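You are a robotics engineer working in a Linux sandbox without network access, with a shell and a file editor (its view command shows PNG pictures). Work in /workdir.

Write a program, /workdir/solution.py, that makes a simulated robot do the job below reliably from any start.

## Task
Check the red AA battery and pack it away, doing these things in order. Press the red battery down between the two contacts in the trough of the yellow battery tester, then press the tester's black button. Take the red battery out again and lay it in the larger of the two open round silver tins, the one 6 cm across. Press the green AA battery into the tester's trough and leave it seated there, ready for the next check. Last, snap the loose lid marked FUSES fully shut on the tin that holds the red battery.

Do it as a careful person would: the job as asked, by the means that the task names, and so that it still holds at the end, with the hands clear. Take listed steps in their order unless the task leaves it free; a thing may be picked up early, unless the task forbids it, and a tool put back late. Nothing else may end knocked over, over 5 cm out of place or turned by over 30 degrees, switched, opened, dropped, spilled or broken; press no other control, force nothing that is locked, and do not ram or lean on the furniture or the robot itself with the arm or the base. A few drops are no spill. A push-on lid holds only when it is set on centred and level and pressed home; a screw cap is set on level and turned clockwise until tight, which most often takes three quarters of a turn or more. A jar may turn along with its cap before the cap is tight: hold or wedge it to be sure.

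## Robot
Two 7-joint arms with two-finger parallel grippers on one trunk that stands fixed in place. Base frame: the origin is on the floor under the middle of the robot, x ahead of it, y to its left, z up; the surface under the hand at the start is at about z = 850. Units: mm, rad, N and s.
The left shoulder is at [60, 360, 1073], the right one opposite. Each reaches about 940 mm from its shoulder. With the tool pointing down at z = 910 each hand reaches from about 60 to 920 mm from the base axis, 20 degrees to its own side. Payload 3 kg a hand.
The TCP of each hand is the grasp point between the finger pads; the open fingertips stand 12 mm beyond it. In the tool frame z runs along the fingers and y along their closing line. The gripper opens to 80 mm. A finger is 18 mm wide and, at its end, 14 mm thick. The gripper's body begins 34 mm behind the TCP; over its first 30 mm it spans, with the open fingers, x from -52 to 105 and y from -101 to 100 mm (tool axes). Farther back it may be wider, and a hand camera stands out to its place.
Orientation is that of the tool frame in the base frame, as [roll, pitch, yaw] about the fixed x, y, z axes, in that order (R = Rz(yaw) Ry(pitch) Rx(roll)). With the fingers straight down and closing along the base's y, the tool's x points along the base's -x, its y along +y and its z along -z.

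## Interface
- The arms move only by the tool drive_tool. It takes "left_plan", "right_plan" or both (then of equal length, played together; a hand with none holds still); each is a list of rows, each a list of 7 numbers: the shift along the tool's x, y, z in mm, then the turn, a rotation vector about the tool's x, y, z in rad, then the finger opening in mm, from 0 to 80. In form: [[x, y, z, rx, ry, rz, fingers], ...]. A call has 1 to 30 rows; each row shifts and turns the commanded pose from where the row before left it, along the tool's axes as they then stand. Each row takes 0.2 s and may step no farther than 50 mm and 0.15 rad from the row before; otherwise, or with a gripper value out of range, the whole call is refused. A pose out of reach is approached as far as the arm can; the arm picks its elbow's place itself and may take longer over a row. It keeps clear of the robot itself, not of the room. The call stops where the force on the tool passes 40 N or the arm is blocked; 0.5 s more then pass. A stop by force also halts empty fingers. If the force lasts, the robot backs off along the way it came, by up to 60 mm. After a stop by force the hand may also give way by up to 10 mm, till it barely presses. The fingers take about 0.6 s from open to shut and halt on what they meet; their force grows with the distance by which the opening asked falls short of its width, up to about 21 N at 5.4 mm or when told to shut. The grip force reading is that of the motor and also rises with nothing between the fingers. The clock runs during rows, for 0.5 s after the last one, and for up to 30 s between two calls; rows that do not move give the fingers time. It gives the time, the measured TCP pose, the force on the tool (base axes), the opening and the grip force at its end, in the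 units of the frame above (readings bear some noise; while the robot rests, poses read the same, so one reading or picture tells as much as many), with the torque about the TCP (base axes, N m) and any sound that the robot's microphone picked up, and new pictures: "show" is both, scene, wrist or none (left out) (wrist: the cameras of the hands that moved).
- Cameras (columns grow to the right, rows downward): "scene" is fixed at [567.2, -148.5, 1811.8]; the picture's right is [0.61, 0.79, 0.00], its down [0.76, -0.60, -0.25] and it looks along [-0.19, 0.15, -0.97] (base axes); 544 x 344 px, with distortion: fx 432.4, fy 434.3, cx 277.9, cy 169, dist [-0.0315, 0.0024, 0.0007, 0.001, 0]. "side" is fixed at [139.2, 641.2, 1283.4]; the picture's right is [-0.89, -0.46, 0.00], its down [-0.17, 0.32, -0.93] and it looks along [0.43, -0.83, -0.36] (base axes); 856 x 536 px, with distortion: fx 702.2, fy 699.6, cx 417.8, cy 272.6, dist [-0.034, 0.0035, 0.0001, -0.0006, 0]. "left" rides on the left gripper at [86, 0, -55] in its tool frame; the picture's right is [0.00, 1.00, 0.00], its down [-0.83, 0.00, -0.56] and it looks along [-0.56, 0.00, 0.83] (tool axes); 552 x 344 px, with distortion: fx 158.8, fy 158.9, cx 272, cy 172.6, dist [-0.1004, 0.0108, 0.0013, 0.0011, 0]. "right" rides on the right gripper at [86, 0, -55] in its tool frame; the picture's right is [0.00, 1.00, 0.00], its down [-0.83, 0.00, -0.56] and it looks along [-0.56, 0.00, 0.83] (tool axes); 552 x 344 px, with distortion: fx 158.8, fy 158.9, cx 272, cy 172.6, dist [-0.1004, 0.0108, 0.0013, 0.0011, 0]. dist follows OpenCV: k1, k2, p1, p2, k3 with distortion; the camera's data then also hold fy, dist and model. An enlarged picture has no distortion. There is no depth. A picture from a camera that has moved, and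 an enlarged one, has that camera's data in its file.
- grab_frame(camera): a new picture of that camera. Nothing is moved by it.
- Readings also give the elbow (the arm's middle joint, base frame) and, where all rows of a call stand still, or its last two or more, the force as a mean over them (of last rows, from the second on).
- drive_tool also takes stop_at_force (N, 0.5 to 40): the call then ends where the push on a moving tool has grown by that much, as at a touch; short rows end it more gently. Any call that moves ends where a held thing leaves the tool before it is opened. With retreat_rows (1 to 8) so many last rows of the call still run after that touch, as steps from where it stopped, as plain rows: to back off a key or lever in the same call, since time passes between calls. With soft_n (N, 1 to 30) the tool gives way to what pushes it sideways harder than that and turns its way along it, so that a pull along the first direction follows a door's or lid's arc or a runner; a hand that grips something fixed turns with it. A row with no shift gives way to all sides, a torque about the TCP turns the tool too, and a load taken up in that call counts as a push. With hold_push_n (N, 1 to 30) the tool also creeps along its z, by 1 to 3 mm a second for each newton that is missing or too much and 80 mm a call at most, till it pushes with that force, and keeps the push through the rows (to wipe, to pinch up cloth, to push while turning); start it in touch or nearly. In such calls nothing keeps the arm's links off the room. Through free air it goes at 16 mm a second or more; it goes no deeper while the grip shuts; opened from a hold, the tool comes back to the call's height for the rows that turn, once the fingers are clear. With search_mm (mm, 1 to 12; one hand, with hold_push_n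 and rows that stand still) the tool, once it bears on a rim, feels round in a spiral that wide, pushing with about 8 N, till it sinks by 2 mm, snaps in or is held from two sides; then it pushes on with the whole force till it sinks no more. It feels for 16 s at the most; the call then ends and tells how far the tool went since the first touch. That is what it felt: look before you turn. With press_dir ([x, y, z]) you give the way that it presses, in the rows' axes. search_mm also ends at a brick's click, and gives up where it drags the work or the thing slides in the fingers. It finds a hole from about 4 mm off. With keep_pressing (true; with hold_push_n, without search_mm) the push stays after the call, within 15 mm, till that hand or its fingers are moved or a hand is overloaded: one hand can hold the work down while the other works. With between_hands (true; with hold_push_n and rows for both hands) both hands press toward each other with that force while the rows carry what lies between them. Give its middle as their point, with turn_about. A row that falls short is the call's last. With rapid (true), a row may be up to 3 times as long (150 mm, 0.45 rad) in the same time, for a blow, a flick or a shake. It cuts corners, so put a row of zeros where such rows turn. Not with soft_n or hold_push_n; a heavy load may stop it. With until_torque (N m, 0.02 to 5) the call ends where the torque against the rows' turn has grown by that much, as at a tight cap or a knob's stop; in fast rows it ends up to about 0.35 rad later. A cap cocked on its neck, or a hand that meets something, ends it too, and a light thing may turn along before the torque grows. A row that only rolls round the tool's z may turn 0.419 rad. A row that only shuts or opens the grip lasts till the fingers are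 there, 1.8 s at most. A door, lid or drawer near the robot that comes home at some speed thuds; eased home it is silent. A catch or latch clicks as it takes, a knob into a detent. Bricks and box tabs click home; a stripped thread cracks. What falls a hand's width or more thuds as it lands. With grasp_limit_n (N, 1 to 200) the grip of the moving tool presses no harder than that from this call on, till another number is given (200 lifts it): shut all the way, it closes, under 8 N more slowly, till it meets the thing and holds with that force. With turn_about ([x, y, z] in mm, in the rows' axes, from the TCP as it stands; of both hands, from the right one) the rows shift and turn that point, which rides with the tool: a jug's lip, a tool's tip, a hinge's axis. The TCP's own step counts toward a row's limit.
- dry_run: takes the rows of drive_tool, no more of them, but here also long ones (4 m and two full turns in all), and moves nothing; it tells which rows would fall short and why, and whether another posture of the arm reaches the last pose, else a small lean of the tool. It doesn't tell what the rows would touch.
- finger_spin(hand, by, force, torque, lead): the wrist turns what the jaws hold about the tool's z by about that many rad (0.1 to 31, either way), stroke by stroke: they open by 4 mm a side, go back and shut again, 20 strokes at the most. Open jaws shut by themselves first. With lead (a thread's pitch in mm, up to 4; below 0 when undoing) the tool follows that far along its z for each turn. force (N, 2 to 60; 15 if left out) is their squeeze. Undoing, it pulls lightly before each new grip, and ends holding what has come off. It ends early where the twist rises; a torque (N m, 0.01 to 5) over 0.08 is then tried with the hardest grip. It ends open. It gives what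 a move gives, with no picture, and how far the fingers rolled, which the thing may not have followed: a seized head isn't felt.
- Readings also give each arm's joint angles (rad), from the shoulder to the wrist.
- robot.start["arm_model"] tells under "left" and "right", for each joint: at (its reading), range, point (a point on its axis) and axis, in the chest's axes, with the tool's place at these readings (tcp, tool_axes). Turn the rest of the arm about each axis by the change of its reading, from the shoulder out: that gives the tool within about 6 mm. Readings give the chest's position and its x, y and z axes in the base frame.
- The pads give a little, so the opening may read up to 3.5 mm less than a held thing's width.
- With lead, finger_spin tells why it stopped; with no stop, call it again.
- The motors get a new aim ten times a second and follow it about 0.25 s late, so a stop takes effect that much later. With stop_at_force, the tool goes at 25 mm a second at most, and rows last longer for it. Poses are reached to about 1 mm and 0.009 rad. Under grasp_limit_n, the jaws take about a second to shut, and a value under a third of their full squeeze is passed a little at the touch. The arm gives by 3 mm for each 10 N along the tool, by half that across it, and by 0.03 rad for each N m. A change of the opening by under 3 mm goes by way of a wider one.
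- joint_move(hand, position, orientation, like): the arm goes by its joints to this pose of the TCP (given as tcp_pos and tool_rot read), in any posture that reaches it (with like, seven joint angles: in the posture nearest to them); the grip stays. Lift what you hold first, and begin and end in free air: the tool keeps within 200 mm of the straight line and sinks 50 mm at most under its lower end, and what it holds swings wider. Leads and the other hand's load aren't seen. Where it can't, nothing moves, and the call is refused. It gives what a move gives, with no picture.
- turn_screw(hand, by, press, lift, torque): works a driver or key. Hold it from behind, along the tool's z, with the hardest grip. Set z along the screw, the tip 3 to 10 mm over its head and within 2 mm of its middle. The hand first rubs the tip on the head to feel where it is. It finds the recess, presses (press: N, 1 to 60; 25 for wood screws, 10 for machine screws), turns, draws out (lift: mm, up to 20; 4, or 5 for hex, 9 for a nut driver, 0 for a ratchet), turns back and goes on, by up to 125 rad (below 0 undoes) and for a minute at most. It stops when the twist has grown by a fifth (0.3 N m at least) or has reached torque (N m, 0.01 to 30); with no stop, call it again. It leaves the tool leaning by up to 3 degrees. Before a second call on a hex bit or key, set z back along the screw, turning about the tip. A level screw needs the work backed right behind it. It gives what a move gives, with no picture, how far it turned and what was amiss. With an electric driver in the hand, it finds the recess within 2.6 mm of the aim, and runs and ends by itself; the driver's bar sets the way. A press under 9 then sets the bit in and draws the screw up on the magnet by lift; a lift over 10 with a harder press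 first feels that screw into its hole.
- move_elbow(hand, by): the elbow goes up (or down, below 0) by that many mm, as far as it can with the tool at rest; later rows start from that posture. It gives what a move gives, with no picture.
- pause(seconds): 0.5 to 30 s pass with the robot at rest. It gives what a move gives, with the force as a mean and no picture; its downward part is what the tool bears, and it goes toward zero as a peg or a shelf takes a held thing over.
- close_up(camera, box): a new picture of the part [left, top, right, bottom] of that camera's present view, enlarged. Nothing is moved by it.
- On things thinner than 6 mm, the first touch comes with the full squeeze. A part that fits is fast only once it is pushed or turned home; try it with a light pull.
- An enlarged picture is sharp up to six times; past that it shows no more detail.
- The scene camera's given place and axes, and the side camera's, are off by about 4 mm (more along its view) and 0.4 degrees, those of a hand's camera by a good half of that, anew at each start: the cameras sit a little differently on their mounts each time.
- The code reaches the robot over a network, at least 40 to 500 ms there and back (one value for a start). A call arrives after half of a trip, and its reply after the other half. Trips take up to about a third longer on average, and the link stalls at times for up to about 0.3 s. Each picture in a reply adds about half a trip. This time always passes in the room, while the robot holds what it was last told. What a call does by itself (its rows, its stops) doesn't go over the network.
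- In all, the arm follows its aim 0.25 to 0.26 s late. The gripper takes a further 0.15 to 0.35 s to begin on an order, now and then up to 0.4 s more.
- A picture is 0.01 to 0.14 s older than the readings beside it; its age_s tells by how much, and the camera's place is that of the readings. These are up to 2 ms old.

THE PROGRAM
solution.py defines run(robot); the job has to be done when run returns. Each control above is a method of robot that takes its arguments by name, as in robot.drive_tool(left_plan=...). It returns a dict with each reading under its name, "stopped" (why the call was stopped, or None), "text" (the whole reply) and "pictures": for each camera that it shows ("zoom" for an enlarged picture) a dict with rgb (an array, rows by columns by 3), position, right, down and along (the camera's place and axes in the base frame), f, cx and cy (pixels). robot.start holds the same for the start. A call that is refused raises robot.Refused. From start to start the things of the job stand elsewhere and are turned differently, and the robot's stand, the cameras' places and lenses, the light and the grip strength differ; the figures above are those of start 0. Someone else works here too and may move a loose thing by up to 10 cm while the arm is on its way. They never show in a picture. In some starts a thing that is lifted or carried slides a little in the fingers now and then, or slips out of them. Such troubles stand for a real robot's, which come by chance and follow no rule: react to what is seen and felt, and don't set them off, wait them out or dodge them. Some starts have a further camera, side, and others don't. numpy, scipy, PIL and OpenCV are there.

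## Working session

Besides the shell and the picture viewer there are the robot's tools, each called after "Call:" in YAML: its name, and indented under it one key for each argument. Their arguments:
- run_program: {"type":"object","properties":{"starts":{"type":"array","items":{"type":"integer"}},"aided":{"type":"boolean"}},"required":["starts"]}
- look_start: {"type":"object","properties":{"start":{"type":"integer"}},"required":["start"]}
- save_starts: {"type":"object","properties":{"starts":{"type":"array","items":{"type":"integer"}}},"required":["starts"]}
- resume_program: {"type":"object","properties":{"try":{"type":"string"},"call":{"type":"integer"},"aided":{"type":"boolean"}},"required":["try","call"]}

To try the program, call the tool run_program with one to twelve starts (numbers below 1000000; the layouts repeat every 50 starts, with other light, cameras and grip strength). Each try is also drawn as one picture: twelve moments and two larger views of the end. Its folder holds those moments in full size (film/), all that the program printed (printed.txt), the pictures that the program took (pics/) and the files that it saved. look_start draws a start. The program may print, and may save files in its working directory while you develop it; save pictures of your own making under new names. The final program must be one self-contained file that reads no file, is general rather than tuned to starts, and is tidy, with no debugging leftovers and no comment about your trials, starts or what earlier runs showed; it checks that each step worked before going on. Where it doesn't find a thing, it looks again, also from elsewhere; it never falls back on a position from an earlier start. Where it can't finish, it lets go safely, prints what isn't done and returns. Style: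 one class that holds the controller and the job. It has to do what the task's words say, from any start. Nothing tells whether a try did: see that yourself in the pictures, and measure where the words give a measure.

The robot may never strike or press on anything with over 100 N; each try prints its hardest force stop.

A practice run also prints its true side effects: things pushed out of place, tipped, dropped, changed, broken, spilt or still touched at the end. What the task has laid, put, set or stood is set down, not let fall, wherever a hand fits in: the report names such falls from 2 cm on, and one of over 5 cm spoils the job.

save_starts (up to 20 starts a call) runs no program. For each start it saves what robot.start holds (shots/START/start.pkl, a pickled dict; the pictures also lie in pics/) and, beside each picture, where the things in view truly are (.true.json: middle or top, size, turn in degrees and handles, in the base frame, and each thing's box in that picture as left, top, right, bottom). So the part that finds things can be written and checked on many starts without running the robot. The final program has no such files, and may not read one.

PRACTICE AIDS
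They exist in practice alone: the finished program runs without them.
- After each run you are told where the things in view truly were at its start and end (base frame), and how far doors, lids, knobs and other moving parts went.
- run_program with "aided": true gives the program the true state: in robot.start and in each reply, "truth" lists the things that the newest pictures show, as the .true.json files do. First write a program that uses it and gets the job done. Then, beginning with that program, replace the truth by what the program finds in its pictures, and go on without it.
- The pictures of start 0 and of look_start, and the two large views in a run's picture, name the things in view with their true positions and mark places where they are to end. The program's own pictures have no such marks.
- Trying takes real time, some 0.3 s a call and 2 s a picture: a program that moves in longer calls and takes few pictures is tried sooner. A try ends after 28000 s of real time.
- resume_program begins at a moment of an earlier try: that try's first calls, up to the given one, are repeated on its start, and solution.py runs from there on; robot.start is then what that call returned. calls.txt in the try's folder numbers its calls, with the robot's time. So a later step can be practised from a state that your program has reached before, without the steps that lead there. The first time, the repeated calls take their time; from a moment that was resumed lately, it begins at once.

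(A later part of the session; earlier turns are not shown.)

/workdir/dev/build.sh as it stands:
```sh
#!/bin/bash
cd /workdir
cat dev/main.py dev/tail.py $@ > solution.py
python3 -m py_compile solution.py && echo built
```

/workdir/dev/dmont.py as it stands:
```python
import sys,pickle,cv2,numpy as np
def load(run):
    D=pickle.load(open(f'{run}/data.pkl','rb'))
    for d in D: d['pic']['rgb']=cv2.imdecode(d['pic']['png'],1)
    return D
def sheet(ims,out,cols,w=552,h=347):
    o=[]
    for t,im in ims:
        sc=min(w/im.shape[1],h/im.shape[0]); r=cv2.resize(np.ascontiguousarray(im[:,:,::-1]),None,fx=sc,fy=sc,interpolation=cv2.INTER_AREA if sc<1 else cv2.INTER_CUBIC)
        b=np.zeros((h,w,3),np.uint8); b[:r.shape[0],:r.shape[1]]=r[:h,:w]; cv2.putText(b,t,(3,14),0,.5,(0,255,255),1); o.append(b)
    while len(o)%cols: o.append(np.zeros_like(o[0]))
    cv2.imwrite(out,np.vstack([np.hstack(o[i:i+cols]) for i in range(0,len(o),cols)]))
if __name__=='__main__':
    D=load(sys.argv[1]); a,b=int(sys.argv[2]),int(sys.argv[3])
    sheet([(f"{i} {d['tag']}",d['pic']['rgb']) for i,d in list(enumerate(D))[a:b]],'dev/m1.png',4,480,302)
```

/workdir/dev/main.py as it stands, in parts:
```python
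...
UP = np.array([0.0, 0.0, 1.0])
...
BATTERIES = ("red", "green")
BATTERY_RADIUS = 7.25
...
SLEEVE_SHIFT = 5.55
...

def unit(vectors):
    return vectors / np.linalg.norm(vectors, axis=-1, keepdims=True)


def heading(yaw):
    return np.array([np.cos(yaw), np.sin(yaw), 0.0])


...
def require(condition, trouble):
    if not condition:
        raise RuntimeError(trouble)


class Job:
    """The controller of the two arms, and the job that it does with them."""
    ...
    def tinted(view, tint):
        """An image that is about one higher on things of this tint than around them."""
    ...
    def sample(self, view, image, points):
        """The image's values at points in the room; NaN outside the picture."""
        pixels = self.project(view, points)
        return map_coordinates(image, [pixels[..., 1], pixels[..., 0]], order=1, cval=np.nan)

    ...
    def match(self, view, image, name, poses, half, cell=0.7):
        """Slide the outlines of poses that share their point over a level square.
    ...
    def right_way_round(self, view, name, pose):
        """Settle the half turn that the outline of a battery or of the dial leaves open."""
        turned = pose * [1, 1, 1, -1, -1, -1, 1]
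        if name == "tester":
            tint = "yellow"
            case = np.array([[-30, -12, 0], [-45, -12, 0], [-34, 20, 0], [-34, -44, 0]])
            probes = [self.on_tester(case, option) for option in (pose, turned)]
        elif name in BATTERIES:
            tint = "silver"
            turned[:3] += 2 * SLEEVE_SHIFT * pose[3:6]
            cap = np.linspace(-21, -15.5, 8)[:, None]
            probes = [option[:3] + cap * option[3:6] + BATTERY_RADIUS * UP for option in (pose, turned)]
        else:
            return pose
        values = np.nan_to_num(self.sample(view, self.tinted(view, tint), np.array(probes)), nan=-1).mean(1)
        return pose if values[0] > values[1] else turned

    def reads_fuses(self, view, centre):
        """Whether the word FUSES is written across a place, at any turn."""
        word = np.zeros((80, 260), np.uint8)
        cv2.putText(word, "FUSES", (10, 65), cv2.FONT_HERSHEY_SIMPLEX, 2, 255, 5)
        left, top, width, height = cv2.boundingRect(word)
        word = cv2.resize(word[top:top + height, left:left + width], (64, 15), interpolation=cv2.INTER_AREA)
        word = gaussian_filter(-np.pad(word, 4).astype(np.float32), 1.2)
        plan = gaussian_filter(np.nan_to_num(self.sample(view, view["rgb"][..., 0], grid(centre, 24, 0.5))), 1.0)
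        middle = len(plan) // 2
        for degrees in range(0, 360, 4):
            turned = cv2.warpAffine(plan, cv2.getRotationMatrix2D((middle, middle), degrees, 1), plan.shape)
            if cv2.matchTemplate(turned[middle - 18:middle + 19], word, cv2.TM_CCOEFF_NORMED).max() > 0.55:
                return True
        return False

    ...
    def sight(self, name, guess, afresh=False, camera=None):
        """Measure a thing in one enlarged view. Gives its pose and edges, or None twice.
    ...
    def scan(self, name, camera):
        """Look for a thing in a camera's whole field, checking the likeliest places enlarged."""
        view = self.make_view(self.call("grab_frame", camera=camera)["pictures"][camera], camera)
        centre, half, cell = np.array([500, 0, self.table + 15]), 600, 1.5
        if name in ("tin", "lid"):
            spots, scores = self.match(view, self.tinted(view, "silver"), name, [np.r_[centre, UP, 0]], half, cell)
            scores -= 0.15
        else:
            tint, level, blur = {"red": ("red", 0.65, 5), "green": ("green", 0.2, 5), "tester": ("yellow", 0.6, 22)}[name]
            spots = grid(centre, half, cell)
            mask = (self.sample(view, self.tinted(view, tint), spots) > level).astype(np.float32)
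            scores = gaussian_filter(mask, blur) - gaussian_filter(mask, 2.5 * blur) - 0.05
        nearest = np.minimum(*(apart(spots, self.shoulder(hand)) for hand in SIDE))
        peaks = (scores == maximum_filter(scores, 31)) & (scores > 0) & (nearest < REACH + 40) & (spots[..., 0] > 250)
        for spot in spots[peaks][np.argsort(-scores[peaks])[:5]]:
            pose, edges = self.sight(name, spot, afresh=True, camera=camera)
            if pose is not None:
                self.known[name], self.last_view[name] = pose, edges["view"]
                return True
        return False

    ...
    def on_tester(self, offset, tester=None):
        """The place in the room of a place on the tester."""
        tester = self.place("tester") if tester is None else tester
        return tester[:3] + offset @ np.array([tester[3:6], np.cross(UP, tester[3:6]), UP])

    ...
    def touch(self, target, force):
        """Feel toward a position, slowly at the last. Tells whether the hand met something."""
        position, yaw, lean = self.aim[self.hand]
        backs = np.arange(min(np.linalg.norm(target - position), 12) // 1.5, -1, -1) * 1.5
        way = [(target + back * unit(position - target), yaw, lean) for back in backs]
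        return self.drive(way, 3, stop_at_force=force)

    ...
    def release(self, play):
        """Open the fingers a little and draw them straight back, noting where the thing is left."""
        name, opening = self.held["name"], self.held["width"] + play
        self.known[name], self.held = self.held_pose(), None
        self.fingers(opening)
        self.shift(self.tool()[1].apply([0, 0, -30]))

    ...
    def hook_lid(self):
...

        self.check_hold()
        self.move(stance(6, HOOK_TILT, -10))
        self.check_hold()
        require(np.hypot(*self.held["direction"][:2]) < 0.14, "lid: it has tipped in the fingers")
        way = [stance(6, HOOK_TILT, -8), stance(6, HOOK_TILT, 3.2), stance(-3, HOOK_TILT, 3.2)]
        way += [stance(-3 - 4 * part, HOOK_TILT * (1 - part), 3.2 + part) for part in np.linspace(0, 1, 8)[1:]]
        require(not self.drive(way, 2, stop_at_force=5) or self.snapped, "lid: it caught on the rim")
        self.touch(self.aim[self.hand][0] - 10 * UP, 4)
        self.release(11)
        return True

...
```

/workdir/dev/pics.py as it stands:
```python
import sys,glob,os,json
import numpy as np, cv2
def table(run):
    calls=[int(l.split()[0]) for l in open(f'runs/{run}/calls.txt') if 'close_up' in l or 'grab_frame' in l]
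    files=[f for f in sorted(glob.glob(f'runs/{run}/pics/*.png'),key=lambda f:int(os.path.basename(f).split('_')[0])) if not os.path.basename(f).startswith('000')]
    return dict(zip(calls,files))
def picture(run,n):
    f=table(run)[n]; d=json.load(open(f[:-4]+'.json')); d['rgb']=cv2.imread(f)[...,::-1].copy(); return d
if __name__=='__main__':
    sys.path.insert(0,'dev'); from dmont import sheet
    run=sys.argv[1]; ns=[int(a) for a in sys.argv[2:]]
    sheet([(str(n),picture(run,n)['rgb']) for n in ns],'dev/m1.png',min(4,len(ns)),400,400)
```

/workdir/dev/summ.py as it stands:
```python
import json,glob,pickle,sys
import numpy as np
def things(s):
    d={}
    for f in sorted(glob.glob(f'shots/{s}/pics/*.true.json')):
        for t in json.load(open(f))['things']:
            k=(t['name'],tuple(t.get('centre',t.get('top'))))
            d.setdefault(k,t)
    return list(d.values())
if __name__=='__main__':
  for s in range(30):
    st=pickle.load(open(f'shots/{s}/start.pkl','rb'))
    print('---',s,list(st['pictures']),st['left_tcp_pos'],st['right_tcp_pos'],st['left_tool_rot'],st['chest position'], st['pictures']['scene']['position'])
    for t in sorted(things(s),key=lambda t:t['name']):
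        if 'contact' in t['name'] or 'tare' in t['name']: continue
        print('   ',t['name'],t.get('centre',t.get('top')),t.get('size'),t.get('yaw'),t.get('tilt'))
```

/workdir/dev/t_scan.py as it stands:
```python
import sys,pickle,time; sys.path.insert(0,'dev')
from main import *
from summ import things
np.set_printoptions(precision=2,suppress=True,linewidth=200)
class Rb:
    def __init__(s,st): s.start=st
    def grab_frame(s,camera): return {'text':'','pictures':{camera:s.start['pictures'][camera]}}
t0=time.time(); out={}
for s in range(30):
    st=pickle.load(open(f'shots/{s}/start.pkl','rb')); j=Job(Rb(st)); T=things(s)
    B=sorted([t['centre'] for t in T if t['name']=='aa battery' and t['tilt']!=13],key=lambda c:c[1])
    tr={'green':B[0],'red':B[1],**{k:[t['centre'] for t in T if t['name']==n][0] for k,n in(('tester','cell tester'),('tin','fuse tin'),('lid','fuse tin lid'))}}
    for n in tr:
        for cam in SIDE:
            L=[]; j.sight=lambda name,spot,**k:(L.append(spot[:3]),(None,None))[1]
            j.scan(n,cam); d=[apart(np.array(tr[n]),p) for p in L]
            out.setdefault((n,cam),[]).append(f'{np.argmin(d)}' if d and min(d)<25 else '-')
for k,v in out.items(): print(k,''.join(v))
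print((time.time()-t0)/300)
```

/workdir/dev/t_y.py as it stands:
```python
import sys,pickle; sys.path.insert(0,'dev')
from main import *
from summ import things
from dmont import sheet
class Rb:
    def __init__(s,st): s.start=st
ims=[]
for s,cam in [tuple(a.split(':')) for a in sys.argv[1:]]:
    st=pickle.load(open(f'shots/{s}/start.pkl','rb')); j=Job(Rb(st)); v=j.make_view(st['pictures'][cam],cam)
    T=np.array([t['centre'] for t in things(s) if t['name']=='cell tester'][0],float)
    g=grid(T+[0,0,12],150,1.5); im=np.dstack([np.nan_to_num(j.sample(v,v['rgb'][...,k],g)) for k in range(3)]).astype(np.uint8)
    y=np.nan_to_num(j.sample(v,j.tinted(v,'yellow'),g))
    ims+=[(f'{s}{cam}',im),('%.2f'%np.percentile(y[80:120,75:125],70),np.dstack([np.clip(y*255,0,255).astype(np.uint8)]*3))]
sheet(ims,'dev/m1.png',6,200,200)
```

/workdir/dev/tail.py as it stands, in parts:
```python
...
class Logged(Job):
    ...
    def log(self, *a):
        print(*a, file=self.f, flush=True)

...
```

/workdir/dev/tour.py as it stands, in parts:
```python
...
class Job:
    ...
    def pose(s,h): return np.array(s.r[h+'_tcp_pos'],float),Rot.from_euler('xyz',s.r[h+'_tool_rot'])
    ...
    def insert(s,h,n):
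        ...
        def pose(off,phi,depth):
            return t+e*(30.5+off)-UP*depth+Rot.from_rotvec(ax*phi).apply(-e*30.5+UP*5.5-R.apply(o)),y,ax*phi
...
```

```bash
cd /workdir; python3 dev/t_y.py 1:left 3:left 16:left 17:left 26:left 28:left 5:right 9:right 12:right 0:left 2:left 4:right
```

```text
(no output)
```

View /workdir/dev/m1.png

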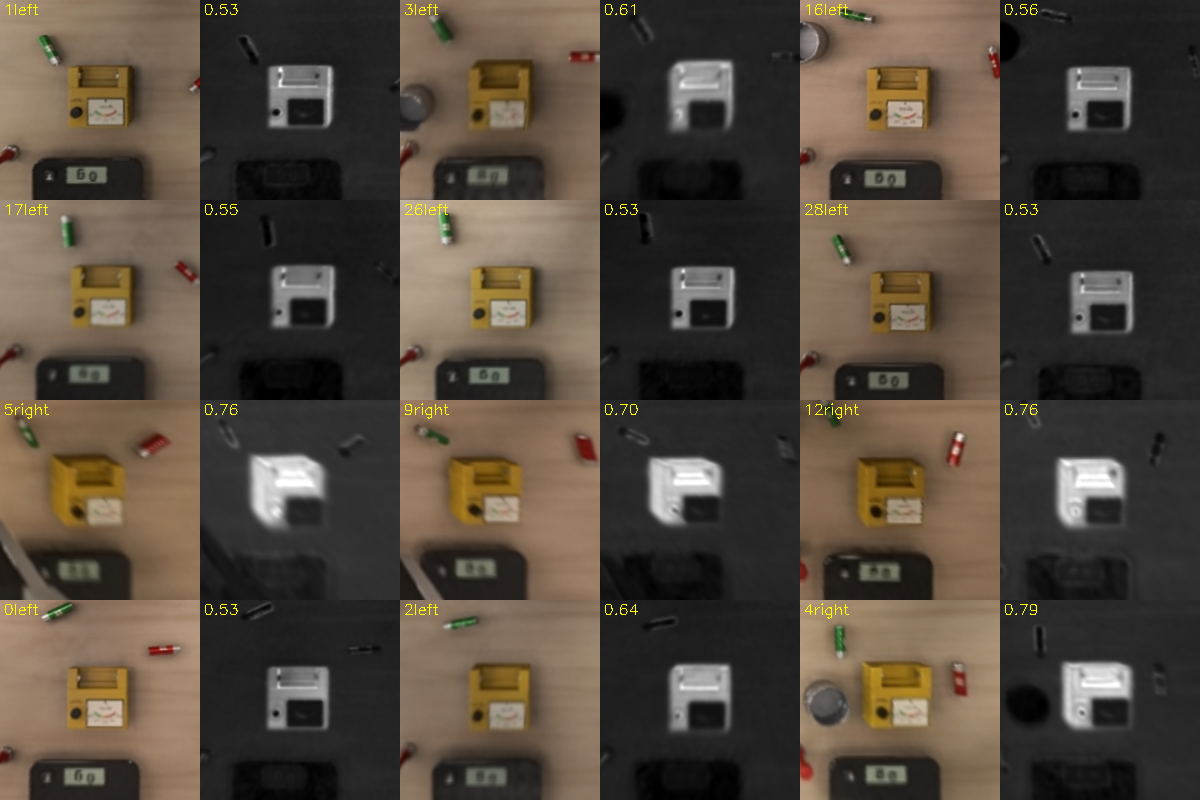

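```bash
cd /workdir; python3 - <<'EOF'
s=open('dev/main.py').read()
def rep(a,b):
    global s
    assert s.count(a)==1,(a,s.count(a))
    s=s.replace(a,b)
rep('''            tint, level, blur = {"red": ("red", 0.65, 5), "green": ("green", 0.2, 5), "tester": ("yellow", 0.6, 22)}[name]
''','''            tint, level, blur = PATCHES[name]
''')
rep('''

def unit(vectors):''','''
# The coloured patch by which a thing is first picked out: its tint, least strength and radius.
PATCHES = {"red": ("red", 0.65, 5), "green": ("green", 0.2, 5), "tester": ("yellow", 0.45, 22)}


def unit(vectors):''')
rep('''        self.touch(self.aim[self.hand][0] - 10 * UP, 4)
        self.release(11)''','''        require(self.touch(self.aim[self.hand][0] - 10 * UP, 4), "lid: the tin was not felt under it")
        self.release(11)''')
open('dev/main.py','w').write(s)
EOF
sed -i 's/min(d)<25/min(d)<33/' dev/t_scan.py; python3 dev/t_scan.py; dev/build.sh; cat > dev/stat.py <<'EOF'
import sys,re,glob,pickle,numpy as np
np.set_printoptions(precision=1,suppress=True,linewidth=200)
for run in sorted(sum([glob.glob(f'runs/{a}_*') for a in sys.argv[1:]],[])):
    L=open(run+'/log.txt').read().splitlines()
    num=lambda l:np.array(re.search(r'dT \[(.*?)\]',l).group(1).split(),float)
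    bad=[]
    for l in L:
        if 'dT' in l and 'survey' not in l and 'calibrate' not in l and 'scan' not in l and 'afresh' not in l and '>locate ' not in l:
            d=num(l)
            if np.hypot(*d[:2])>2.2 or ('dyaw' in l and abs(d[2])>2): bad.append(l)
        if l.startswith('!!!!') or 'STOP' in l or ('NONE' in l and 'scan' not in l) or 'Traceback' in l: bad.append(l)
        m=re.search(r'F \[(.*?)\]',l)
        if m and np.linalg.norm(np.array(m.group(1).split(','),float))>9 and 'push' not in l: bad.append(l)
    t=[l for l in L if re.match(r' *\d+ t',l)][-1].split()[:2]
    print('==',run,t)
    for l in bad: print('   ',re.sub(r' +',' ',l)[:190])
EOF
python3 dev/stat.py 017
```

```text
('green', 'left') 000000000000000000000000000000
('green', 'right') 000000000000000000000000000000
('red', 'left') 112112211111112111121111112221
('red', 'right') 100110111010211012001121101010
('tester', 'left') 000000000000000000000000000000
('tester', 'right') 000000000000000000000000000000
('tin', 'left') 2-2223222213222222232211222232
('tin', 'right') 021220212211211112220111101222
('lid', 'left') 001111111112111111111112111101
('lid', 'right') 101002111010100000011100010100
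0.15820369164148967
built
== runs/017_start0 ['147', 't231.6']
     stereo red [ 523.54 -263.08 861.33 0.01 1. -0.01 -0.02] 0.97 dT [ -0.46 -11.08 0.33] dyaw 179.5 tilt 13
== runs/017_start1 ['149', 't202.8']
     78 sight pack_red>take_battery>grip_deeper>check_hold red [636.87 66.05 881.36 -0. 1. -0.01 0.44] 0.83 dT [-1.13 -1.95 0.36] dyaw 1.1 tilt 11
     stereo red [ 586.49 -315.63 860.62 -0.01 -1. 0.02 -0.01] 0.93 dT [-0.51 10.37 -0.38] dyaw 179.2 tilt 9
== runs/017_start15 ['146', 't198.5']
     stereo red [ 655.99 -305.63 861.34 -0.01 -1. 0.02 0.01] 0.93 dT [-0.01 10.37 0.34] dyaw 179.7 tilt 13
== runs/017_start27 ['165', 't231.0']
    !!!! RuntimeError('red: the fingers missed it')
     38 sight test_red>seat>locate red afresh NONE at [543.54 269.93 857.89] 0.37 
     stereo red [570.21 -73. 861.09 0. -1. 0.02 0.08] 0.93 dT [-0.79 11. 0.09] dyaw -179.8 tilt 141
== runs/017_start4 ['141', 't193.1']
     stereo red [606.23 -49.84 861.51 0.01 1. -0.01 0.06] 0.95 dT [ 0.23 -10.84 0.51] dyaw 179.7 tilt 10
== runs/017_start6 ['149', 't194.2']
     stereo red [ 565.81 -155.23 861.73 -0. -1. -0. 0.01] 0.95 dT [-0.19 11.77 0.73] dyaw 179.9 tilt 13
    105 sight seat>over_tester green [613.99 21.43 869.45 -0.02 -1. -0.09 -0.73] 0.78 dT [-0.01 3.43 0.45] dyaw -1.1 tilt 18
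```

```bash
cd /workdir; cat > dev/replay.py <<'EOF'
import sys,pickle,glob; sys.path.insert(0,'dev')
from main import *
import pics
from dmont import sheet
np.set_printoptions(precision=2,suppress=True,linewidth=200)
def records(*prefixes):
    for run in sorted(sum([glob.glob(f'runs/{a}_*') if '_' not in a else [f'runs/{a}'] for a in prefixes],[])):
        run=run.split('/')[1]; T=pics.table(run)
        for d in pickle.load(open(f'runs/{run}/data.pkl','rb')):
            if d['view'] is None: continue
            d['run']=run; d['file']=T[d['n']]; yield d
def job(d):
    j=Job.__new__(Job); j.table=d['table']; j.table_felt=d['felt']; j.known={}
    v={**d['view'],'rgb':cv2.imread(d['file'])[...,::-1].astype(np.float32)}
    j.zoom=lambda *a,**k:v
    return j,v
def true_bat(d,p): return min(d['bats'],key=lambda t:np.linalg.norm(np.array(t['centre'])-p[:3]))
EOF
cat > dev/t_pol.py <<'EOF'
from replay import *
ims=[]; rows=[]
for d in records(*sys.argv[1:]):
    if d['name'] in BATTERIES and d['pose'] is not None and not d['held'] and ('locate' in d['chain'] or 'survey' in d['chain']):
        j,v=job(d); p=d['pose'].copy(); t=true_bat(d,p)
        if heading(np.radians(t['yaw']))@p[3:6]<0: p[:3]+=2*SLEEVE_SHIFT*p[3:6]; p[3:6]*=-1
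        q=p*[1,1,1,-1,-1,-1,1]; q[:3]+=2*SLEEVE_SHIFT*p[3:6]
        sil=j.tinted(v,'silver'); lum=np.log(cv2.GaussianBlur(v['rgb'].sum(2),(0,0),.7)+12); f=[]
        for o in (p,q):
            across=unit(np.cross(o[3:6],v['eye']-o[:3])); up=np.cross(across,o[3:6]); a=np.linspace(-1,1,21)[:,None,None]
            P=o[:3]+np.linspace(-21,-15.5,8)[:,None]*o[3:6]+BATTERY_RADIUS*(np.sqrt(1-np.minimum(a*a,1))*up+1.2*a*across)
            s=j.sample(v,sil,P); l=j.sample(v,lum,P)
            f.append([np.mean(s[6:15]),np.mean(np.abs(np.diff(l.mean(1))))*10, np.mean(np.abs(np.diff(s.mean(1))))*10, np.mean(l[6:15])])
        where='tin' if 859<t['centre'][2]<864 else 'trough' if t['centre'][2]>866 else 'table'
        rows.append((where,np.subtract(*f)))
        if where=='tin' and len(ims)<12: ims.append((str(d['n']),v['rgb'].astype(np.uint8)))
for w in('table','trough','tin'):
    F=np.array([r[1] for r in rows if r[0]==w]); print(w,len(F),'min',F.min(0),'mean',F.mean(0),'max',F.max(0))
sheet(ims,'dev/m1.png',4,400,252)
EOF
python3 dev/t_pol.py 017
```

```text
table 39 min [ 0.28  0.34  0.52 -0.15] mean [0.55 1.07 0.85 0.33] max [0.86 2.12 1.56 1.42]
trough 24 min [1.59 0.31 0.36 0.17] mean [2.13 1.42 2.02 0.45] max [2.76 2.36 3.83 1.32]
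tin 12 min [-0.39  0.64  0.12  0.38] mean [-0.09  1.53  0.55  0.6 ] max [0.26 3.   0.95 0.83]
```

View /workdir/dev/m1.png

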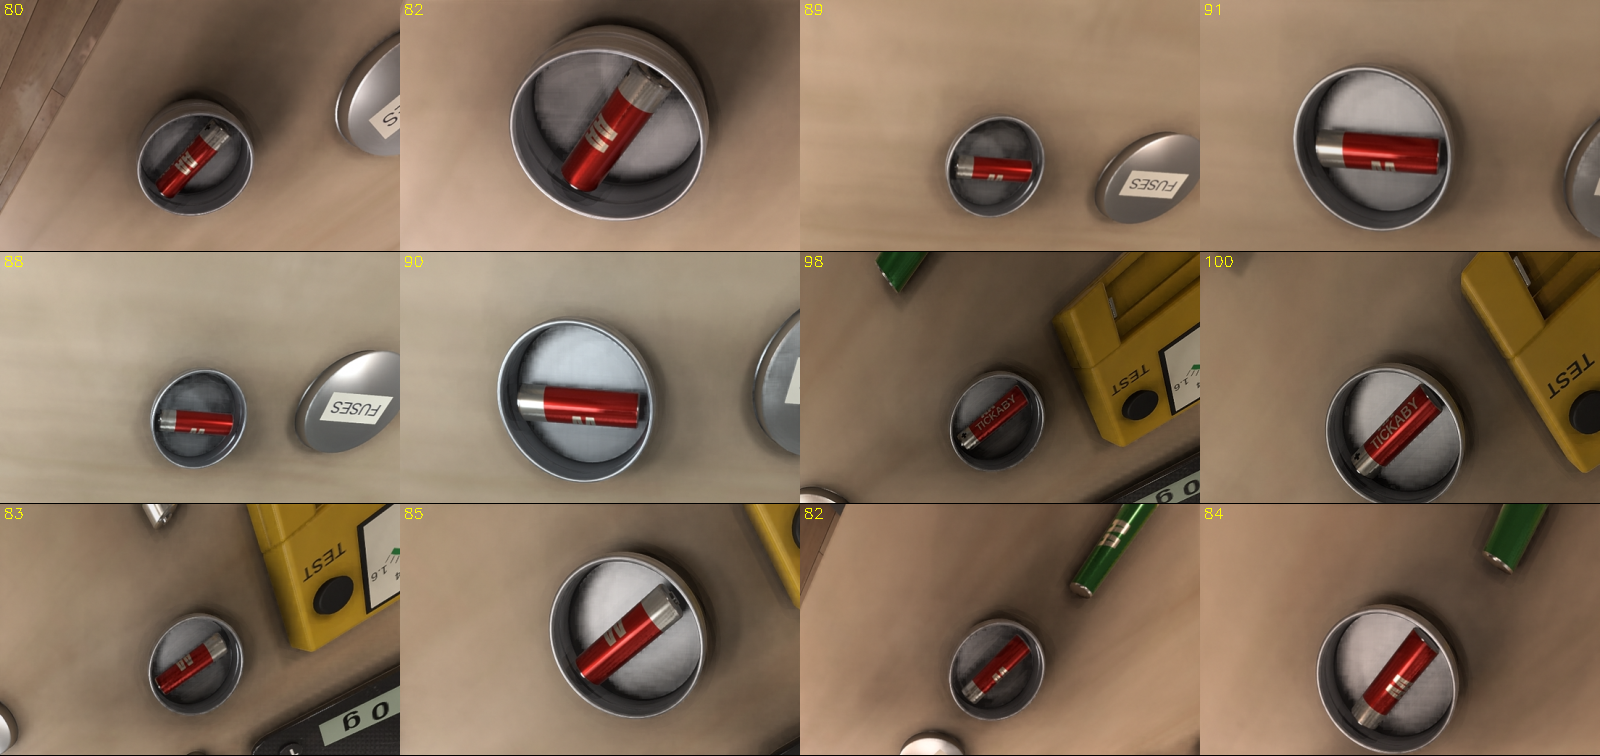

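```bash
cd /workdir; python3 - <<'EOF'
s=open('dev/main.py').read()
a=s.index('        turned = pose * [1, 1, 1, -1, -1, -1, 1]\n'); b=s.index('    def reads_fuses')
s=s[:a]+'''        def yellow_case(option):
            case = self.on_tester(np.array([[-30, -12, 0], [-45, -12, 0], [-34, 20, 0], [-34, -44, 0]]), option)
            return self.sample(view, self.tinted(view, "yellow"), case).mean()

        def shiny_cap(option):
            across = unit(np.cross(option[3:6], view["eye"] - option[:3]))
            run = np.linspace(-1, 1, 21)[:, None, None]
            arc = np.sqrt(1 - run ** 2) * np.cross(across, option[3:6]) + 1.2 * run * across
            cap = option[:3] + np.linspace(-21, -15.5, 8)[:, None] * option[3:6] + BATTERY_RADIUS * arc
            glint = np.diff(np.log(self.sample(view, gaussian_filter(view["rgb"].sum(2), 0.7), cap) + 12).mean(1))
            return self.sample(view, self.tinted(view, "silver"), cap[6:15]).mean() + 10 * np.abs(glint).mean()

        if name in ("tin", "lid"):
            return pose
        shift, evidence = (0, yellow_case) if name == "tester" else (2 * SLEEVE_SHIFT, shiny_cap)
        turned = np.r_[pose[:3] + shift * pose[3:6], -pose[3:6], pose[6]]
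        return max(pose, turned, key=lambda option: np.nan_to_num(evidence(option), nan=-1))

'''+s[b:]
open('dev/main.py','w').write(s)
EOF
cat > dev/t_re.py <<'EOF'
from replay import *
n=0
for d in records(*sys.argv[1:]):
    j,v=job(d); p,e=j.sight(d['name'],d['guess'],d['afresh']); n+=1
    if (p is None)!=(d['pose'] is None) or (p is not None and np.linalg.norm(p[:3]-d['pose'][:3])>.7):
        print(d['run'],d['n'],d['chain'][-30:],d['name'],d['pose'],'->',p, true_bat(d,p)['centre'] if p is not None and d['name'] in BATTERIES and d['bats'] else '')
print(n)
EOF
python3 dev/t_re.py 017; dev/build.sh
```

```text
017_start0 36 >seat>lower_battery>check_hold red [610.62 119.81 886.61   0.02  -1.     0.03  -0.1 ] -> [610.82 118.66 885.85   0.02  -1.     0.03  -0.1 ] [610.0, 120.0, 886.0]
017_start0 69 battery>grip_deeper>check_hold red [636.34 120.09 881.01  -0.01  -1.    -0.     0.71] -> [636.36 120.71 881.45  -0.01  -1.    -0.     0.71] [637.0, 120.0, 881.0]
017_start0 80 pack_red>locate red [ 523.84 -263.28  860.93    0.01    1.     -0.02   -0.18] -> [ 524.04 -252.26  860.56   -0.01   -1.      0.02   -0.17] [524.0, -252.0, 861.0]
017_start0 95 seat>lower_battery>check_hold green [610.14 120.01 887.41   0.     1.    -0.01   0.5 ] -> [610.39 118.55 886.42   0.     1.    -0.01   0.5 ] [611.0, 120.0, 887.0]
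017_start1 78 battery>grip_deeper>check_hold red [636.88  68.7  879.51  -0.     1.    -0.01   0.44] -> [636.87  66.05 881.36  -0.     1.    -0.01   0.44] [638.0, 68.0, 881.0]
017_start1 89 pack_red>locate red [ 586.63 -315.41  860.06   -0.01   -1.      0.01   -0.06] -> [ 586.51 -326.47  860.06    0.01    1.     -0.01   -0.06] [587.0, -326.0, 861.0]
017_start15 88 pack_red>locate red [ 655.95 -305.56  861.16   -0.01   -1.      0.01   -0.04] -> [ 655.94 -316.6   861.04    0.      1.     -0.     -0.03] [656.0, -316.0, 861.0]
017_start27 91 k_red>lower_battery>check_hold red [574.83 -83.38 887.99  -0.     1.    -0.01   0.4 ] -> [574.84 -84.11 887.47  -0.     1.    -0.01   0.4 ] [575.0, -83.0, 887.0]
017_start27 98 pack_red>locate red [569.82 -72.9  861.83   0.    -1.    -0.     0.04] -> [569.86 -84.   861.78  -0.     1.     0.     0.04] [571.0, -84.0, 861.0]
017_start27 113 seat>lower_battery>check_hold green [561.55  19.48 887.09  -0.    -1.     0.02  -1.4 ] -> [561.89  17.84 886.01  -0.    -1.     0.02  -1.4 ] [562.0, 19.0, 886.0]
017_start4 83 pack_red>locate red [606.32 -49.71 860.87   0.     1.     0.     0.03] -> [606.39 -38.61 860.77  -0.    -1.    -0.     0.02] [606.0, -39.0, 861.0]
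017_start4 98 seat>lower_battery>check_hold green [563.86  69.52 886.59  -0.     1.    -0.01   0.29] -> [563.99  68.93 886.16  -0.     1.    -0.01   0.29] [563.0, 70.0, 887.0]
017_start6 39 >seat>lower_battery>check_hold red [612.28  20.04 885.09  -0.     1.     0.     0.11] -> [612.01  21.3  885.99  -0.     1.     0.     0.11] [612.0, 20.0, 885.0]
017_start6 71 battery>grip_deeper>check_hold red [639.15  20.55 880.41  -0.01   1.     0.     0.02] -> [639.15  21.96 881.45  -0.01   1.     0.     0.02] [639.0, 21.0, 881.0]
017_start6 75 k_red>lower_battery>check_hold red [ 567.24 -167.25  888.21   -0.      1.     -0.02    0.4 ] -> [ 567.23 -168.07  887.61   -0.      1.     -0.02    0.4 ] [567.0, -167.0, 888.0]
017_start6 82 pack_red>locate red [ 566.04 -155.23  860.72   -0.01   -1.      0.03   -0.01] -> [ 565.98 -166.3   860.93    0.01    1.     -0.02   -0.01] [566.0, -167.0, 861.0]
017_start6 97 seat>lower_battery>check_hold green [612.42  20.79 887.99  -0.    -1.     0.01  -1.61] -> [612.69  19.49 887.08  -0.    -1.     0.01  -1.61] [612.0, 20.0, 888.0]
322
built
```

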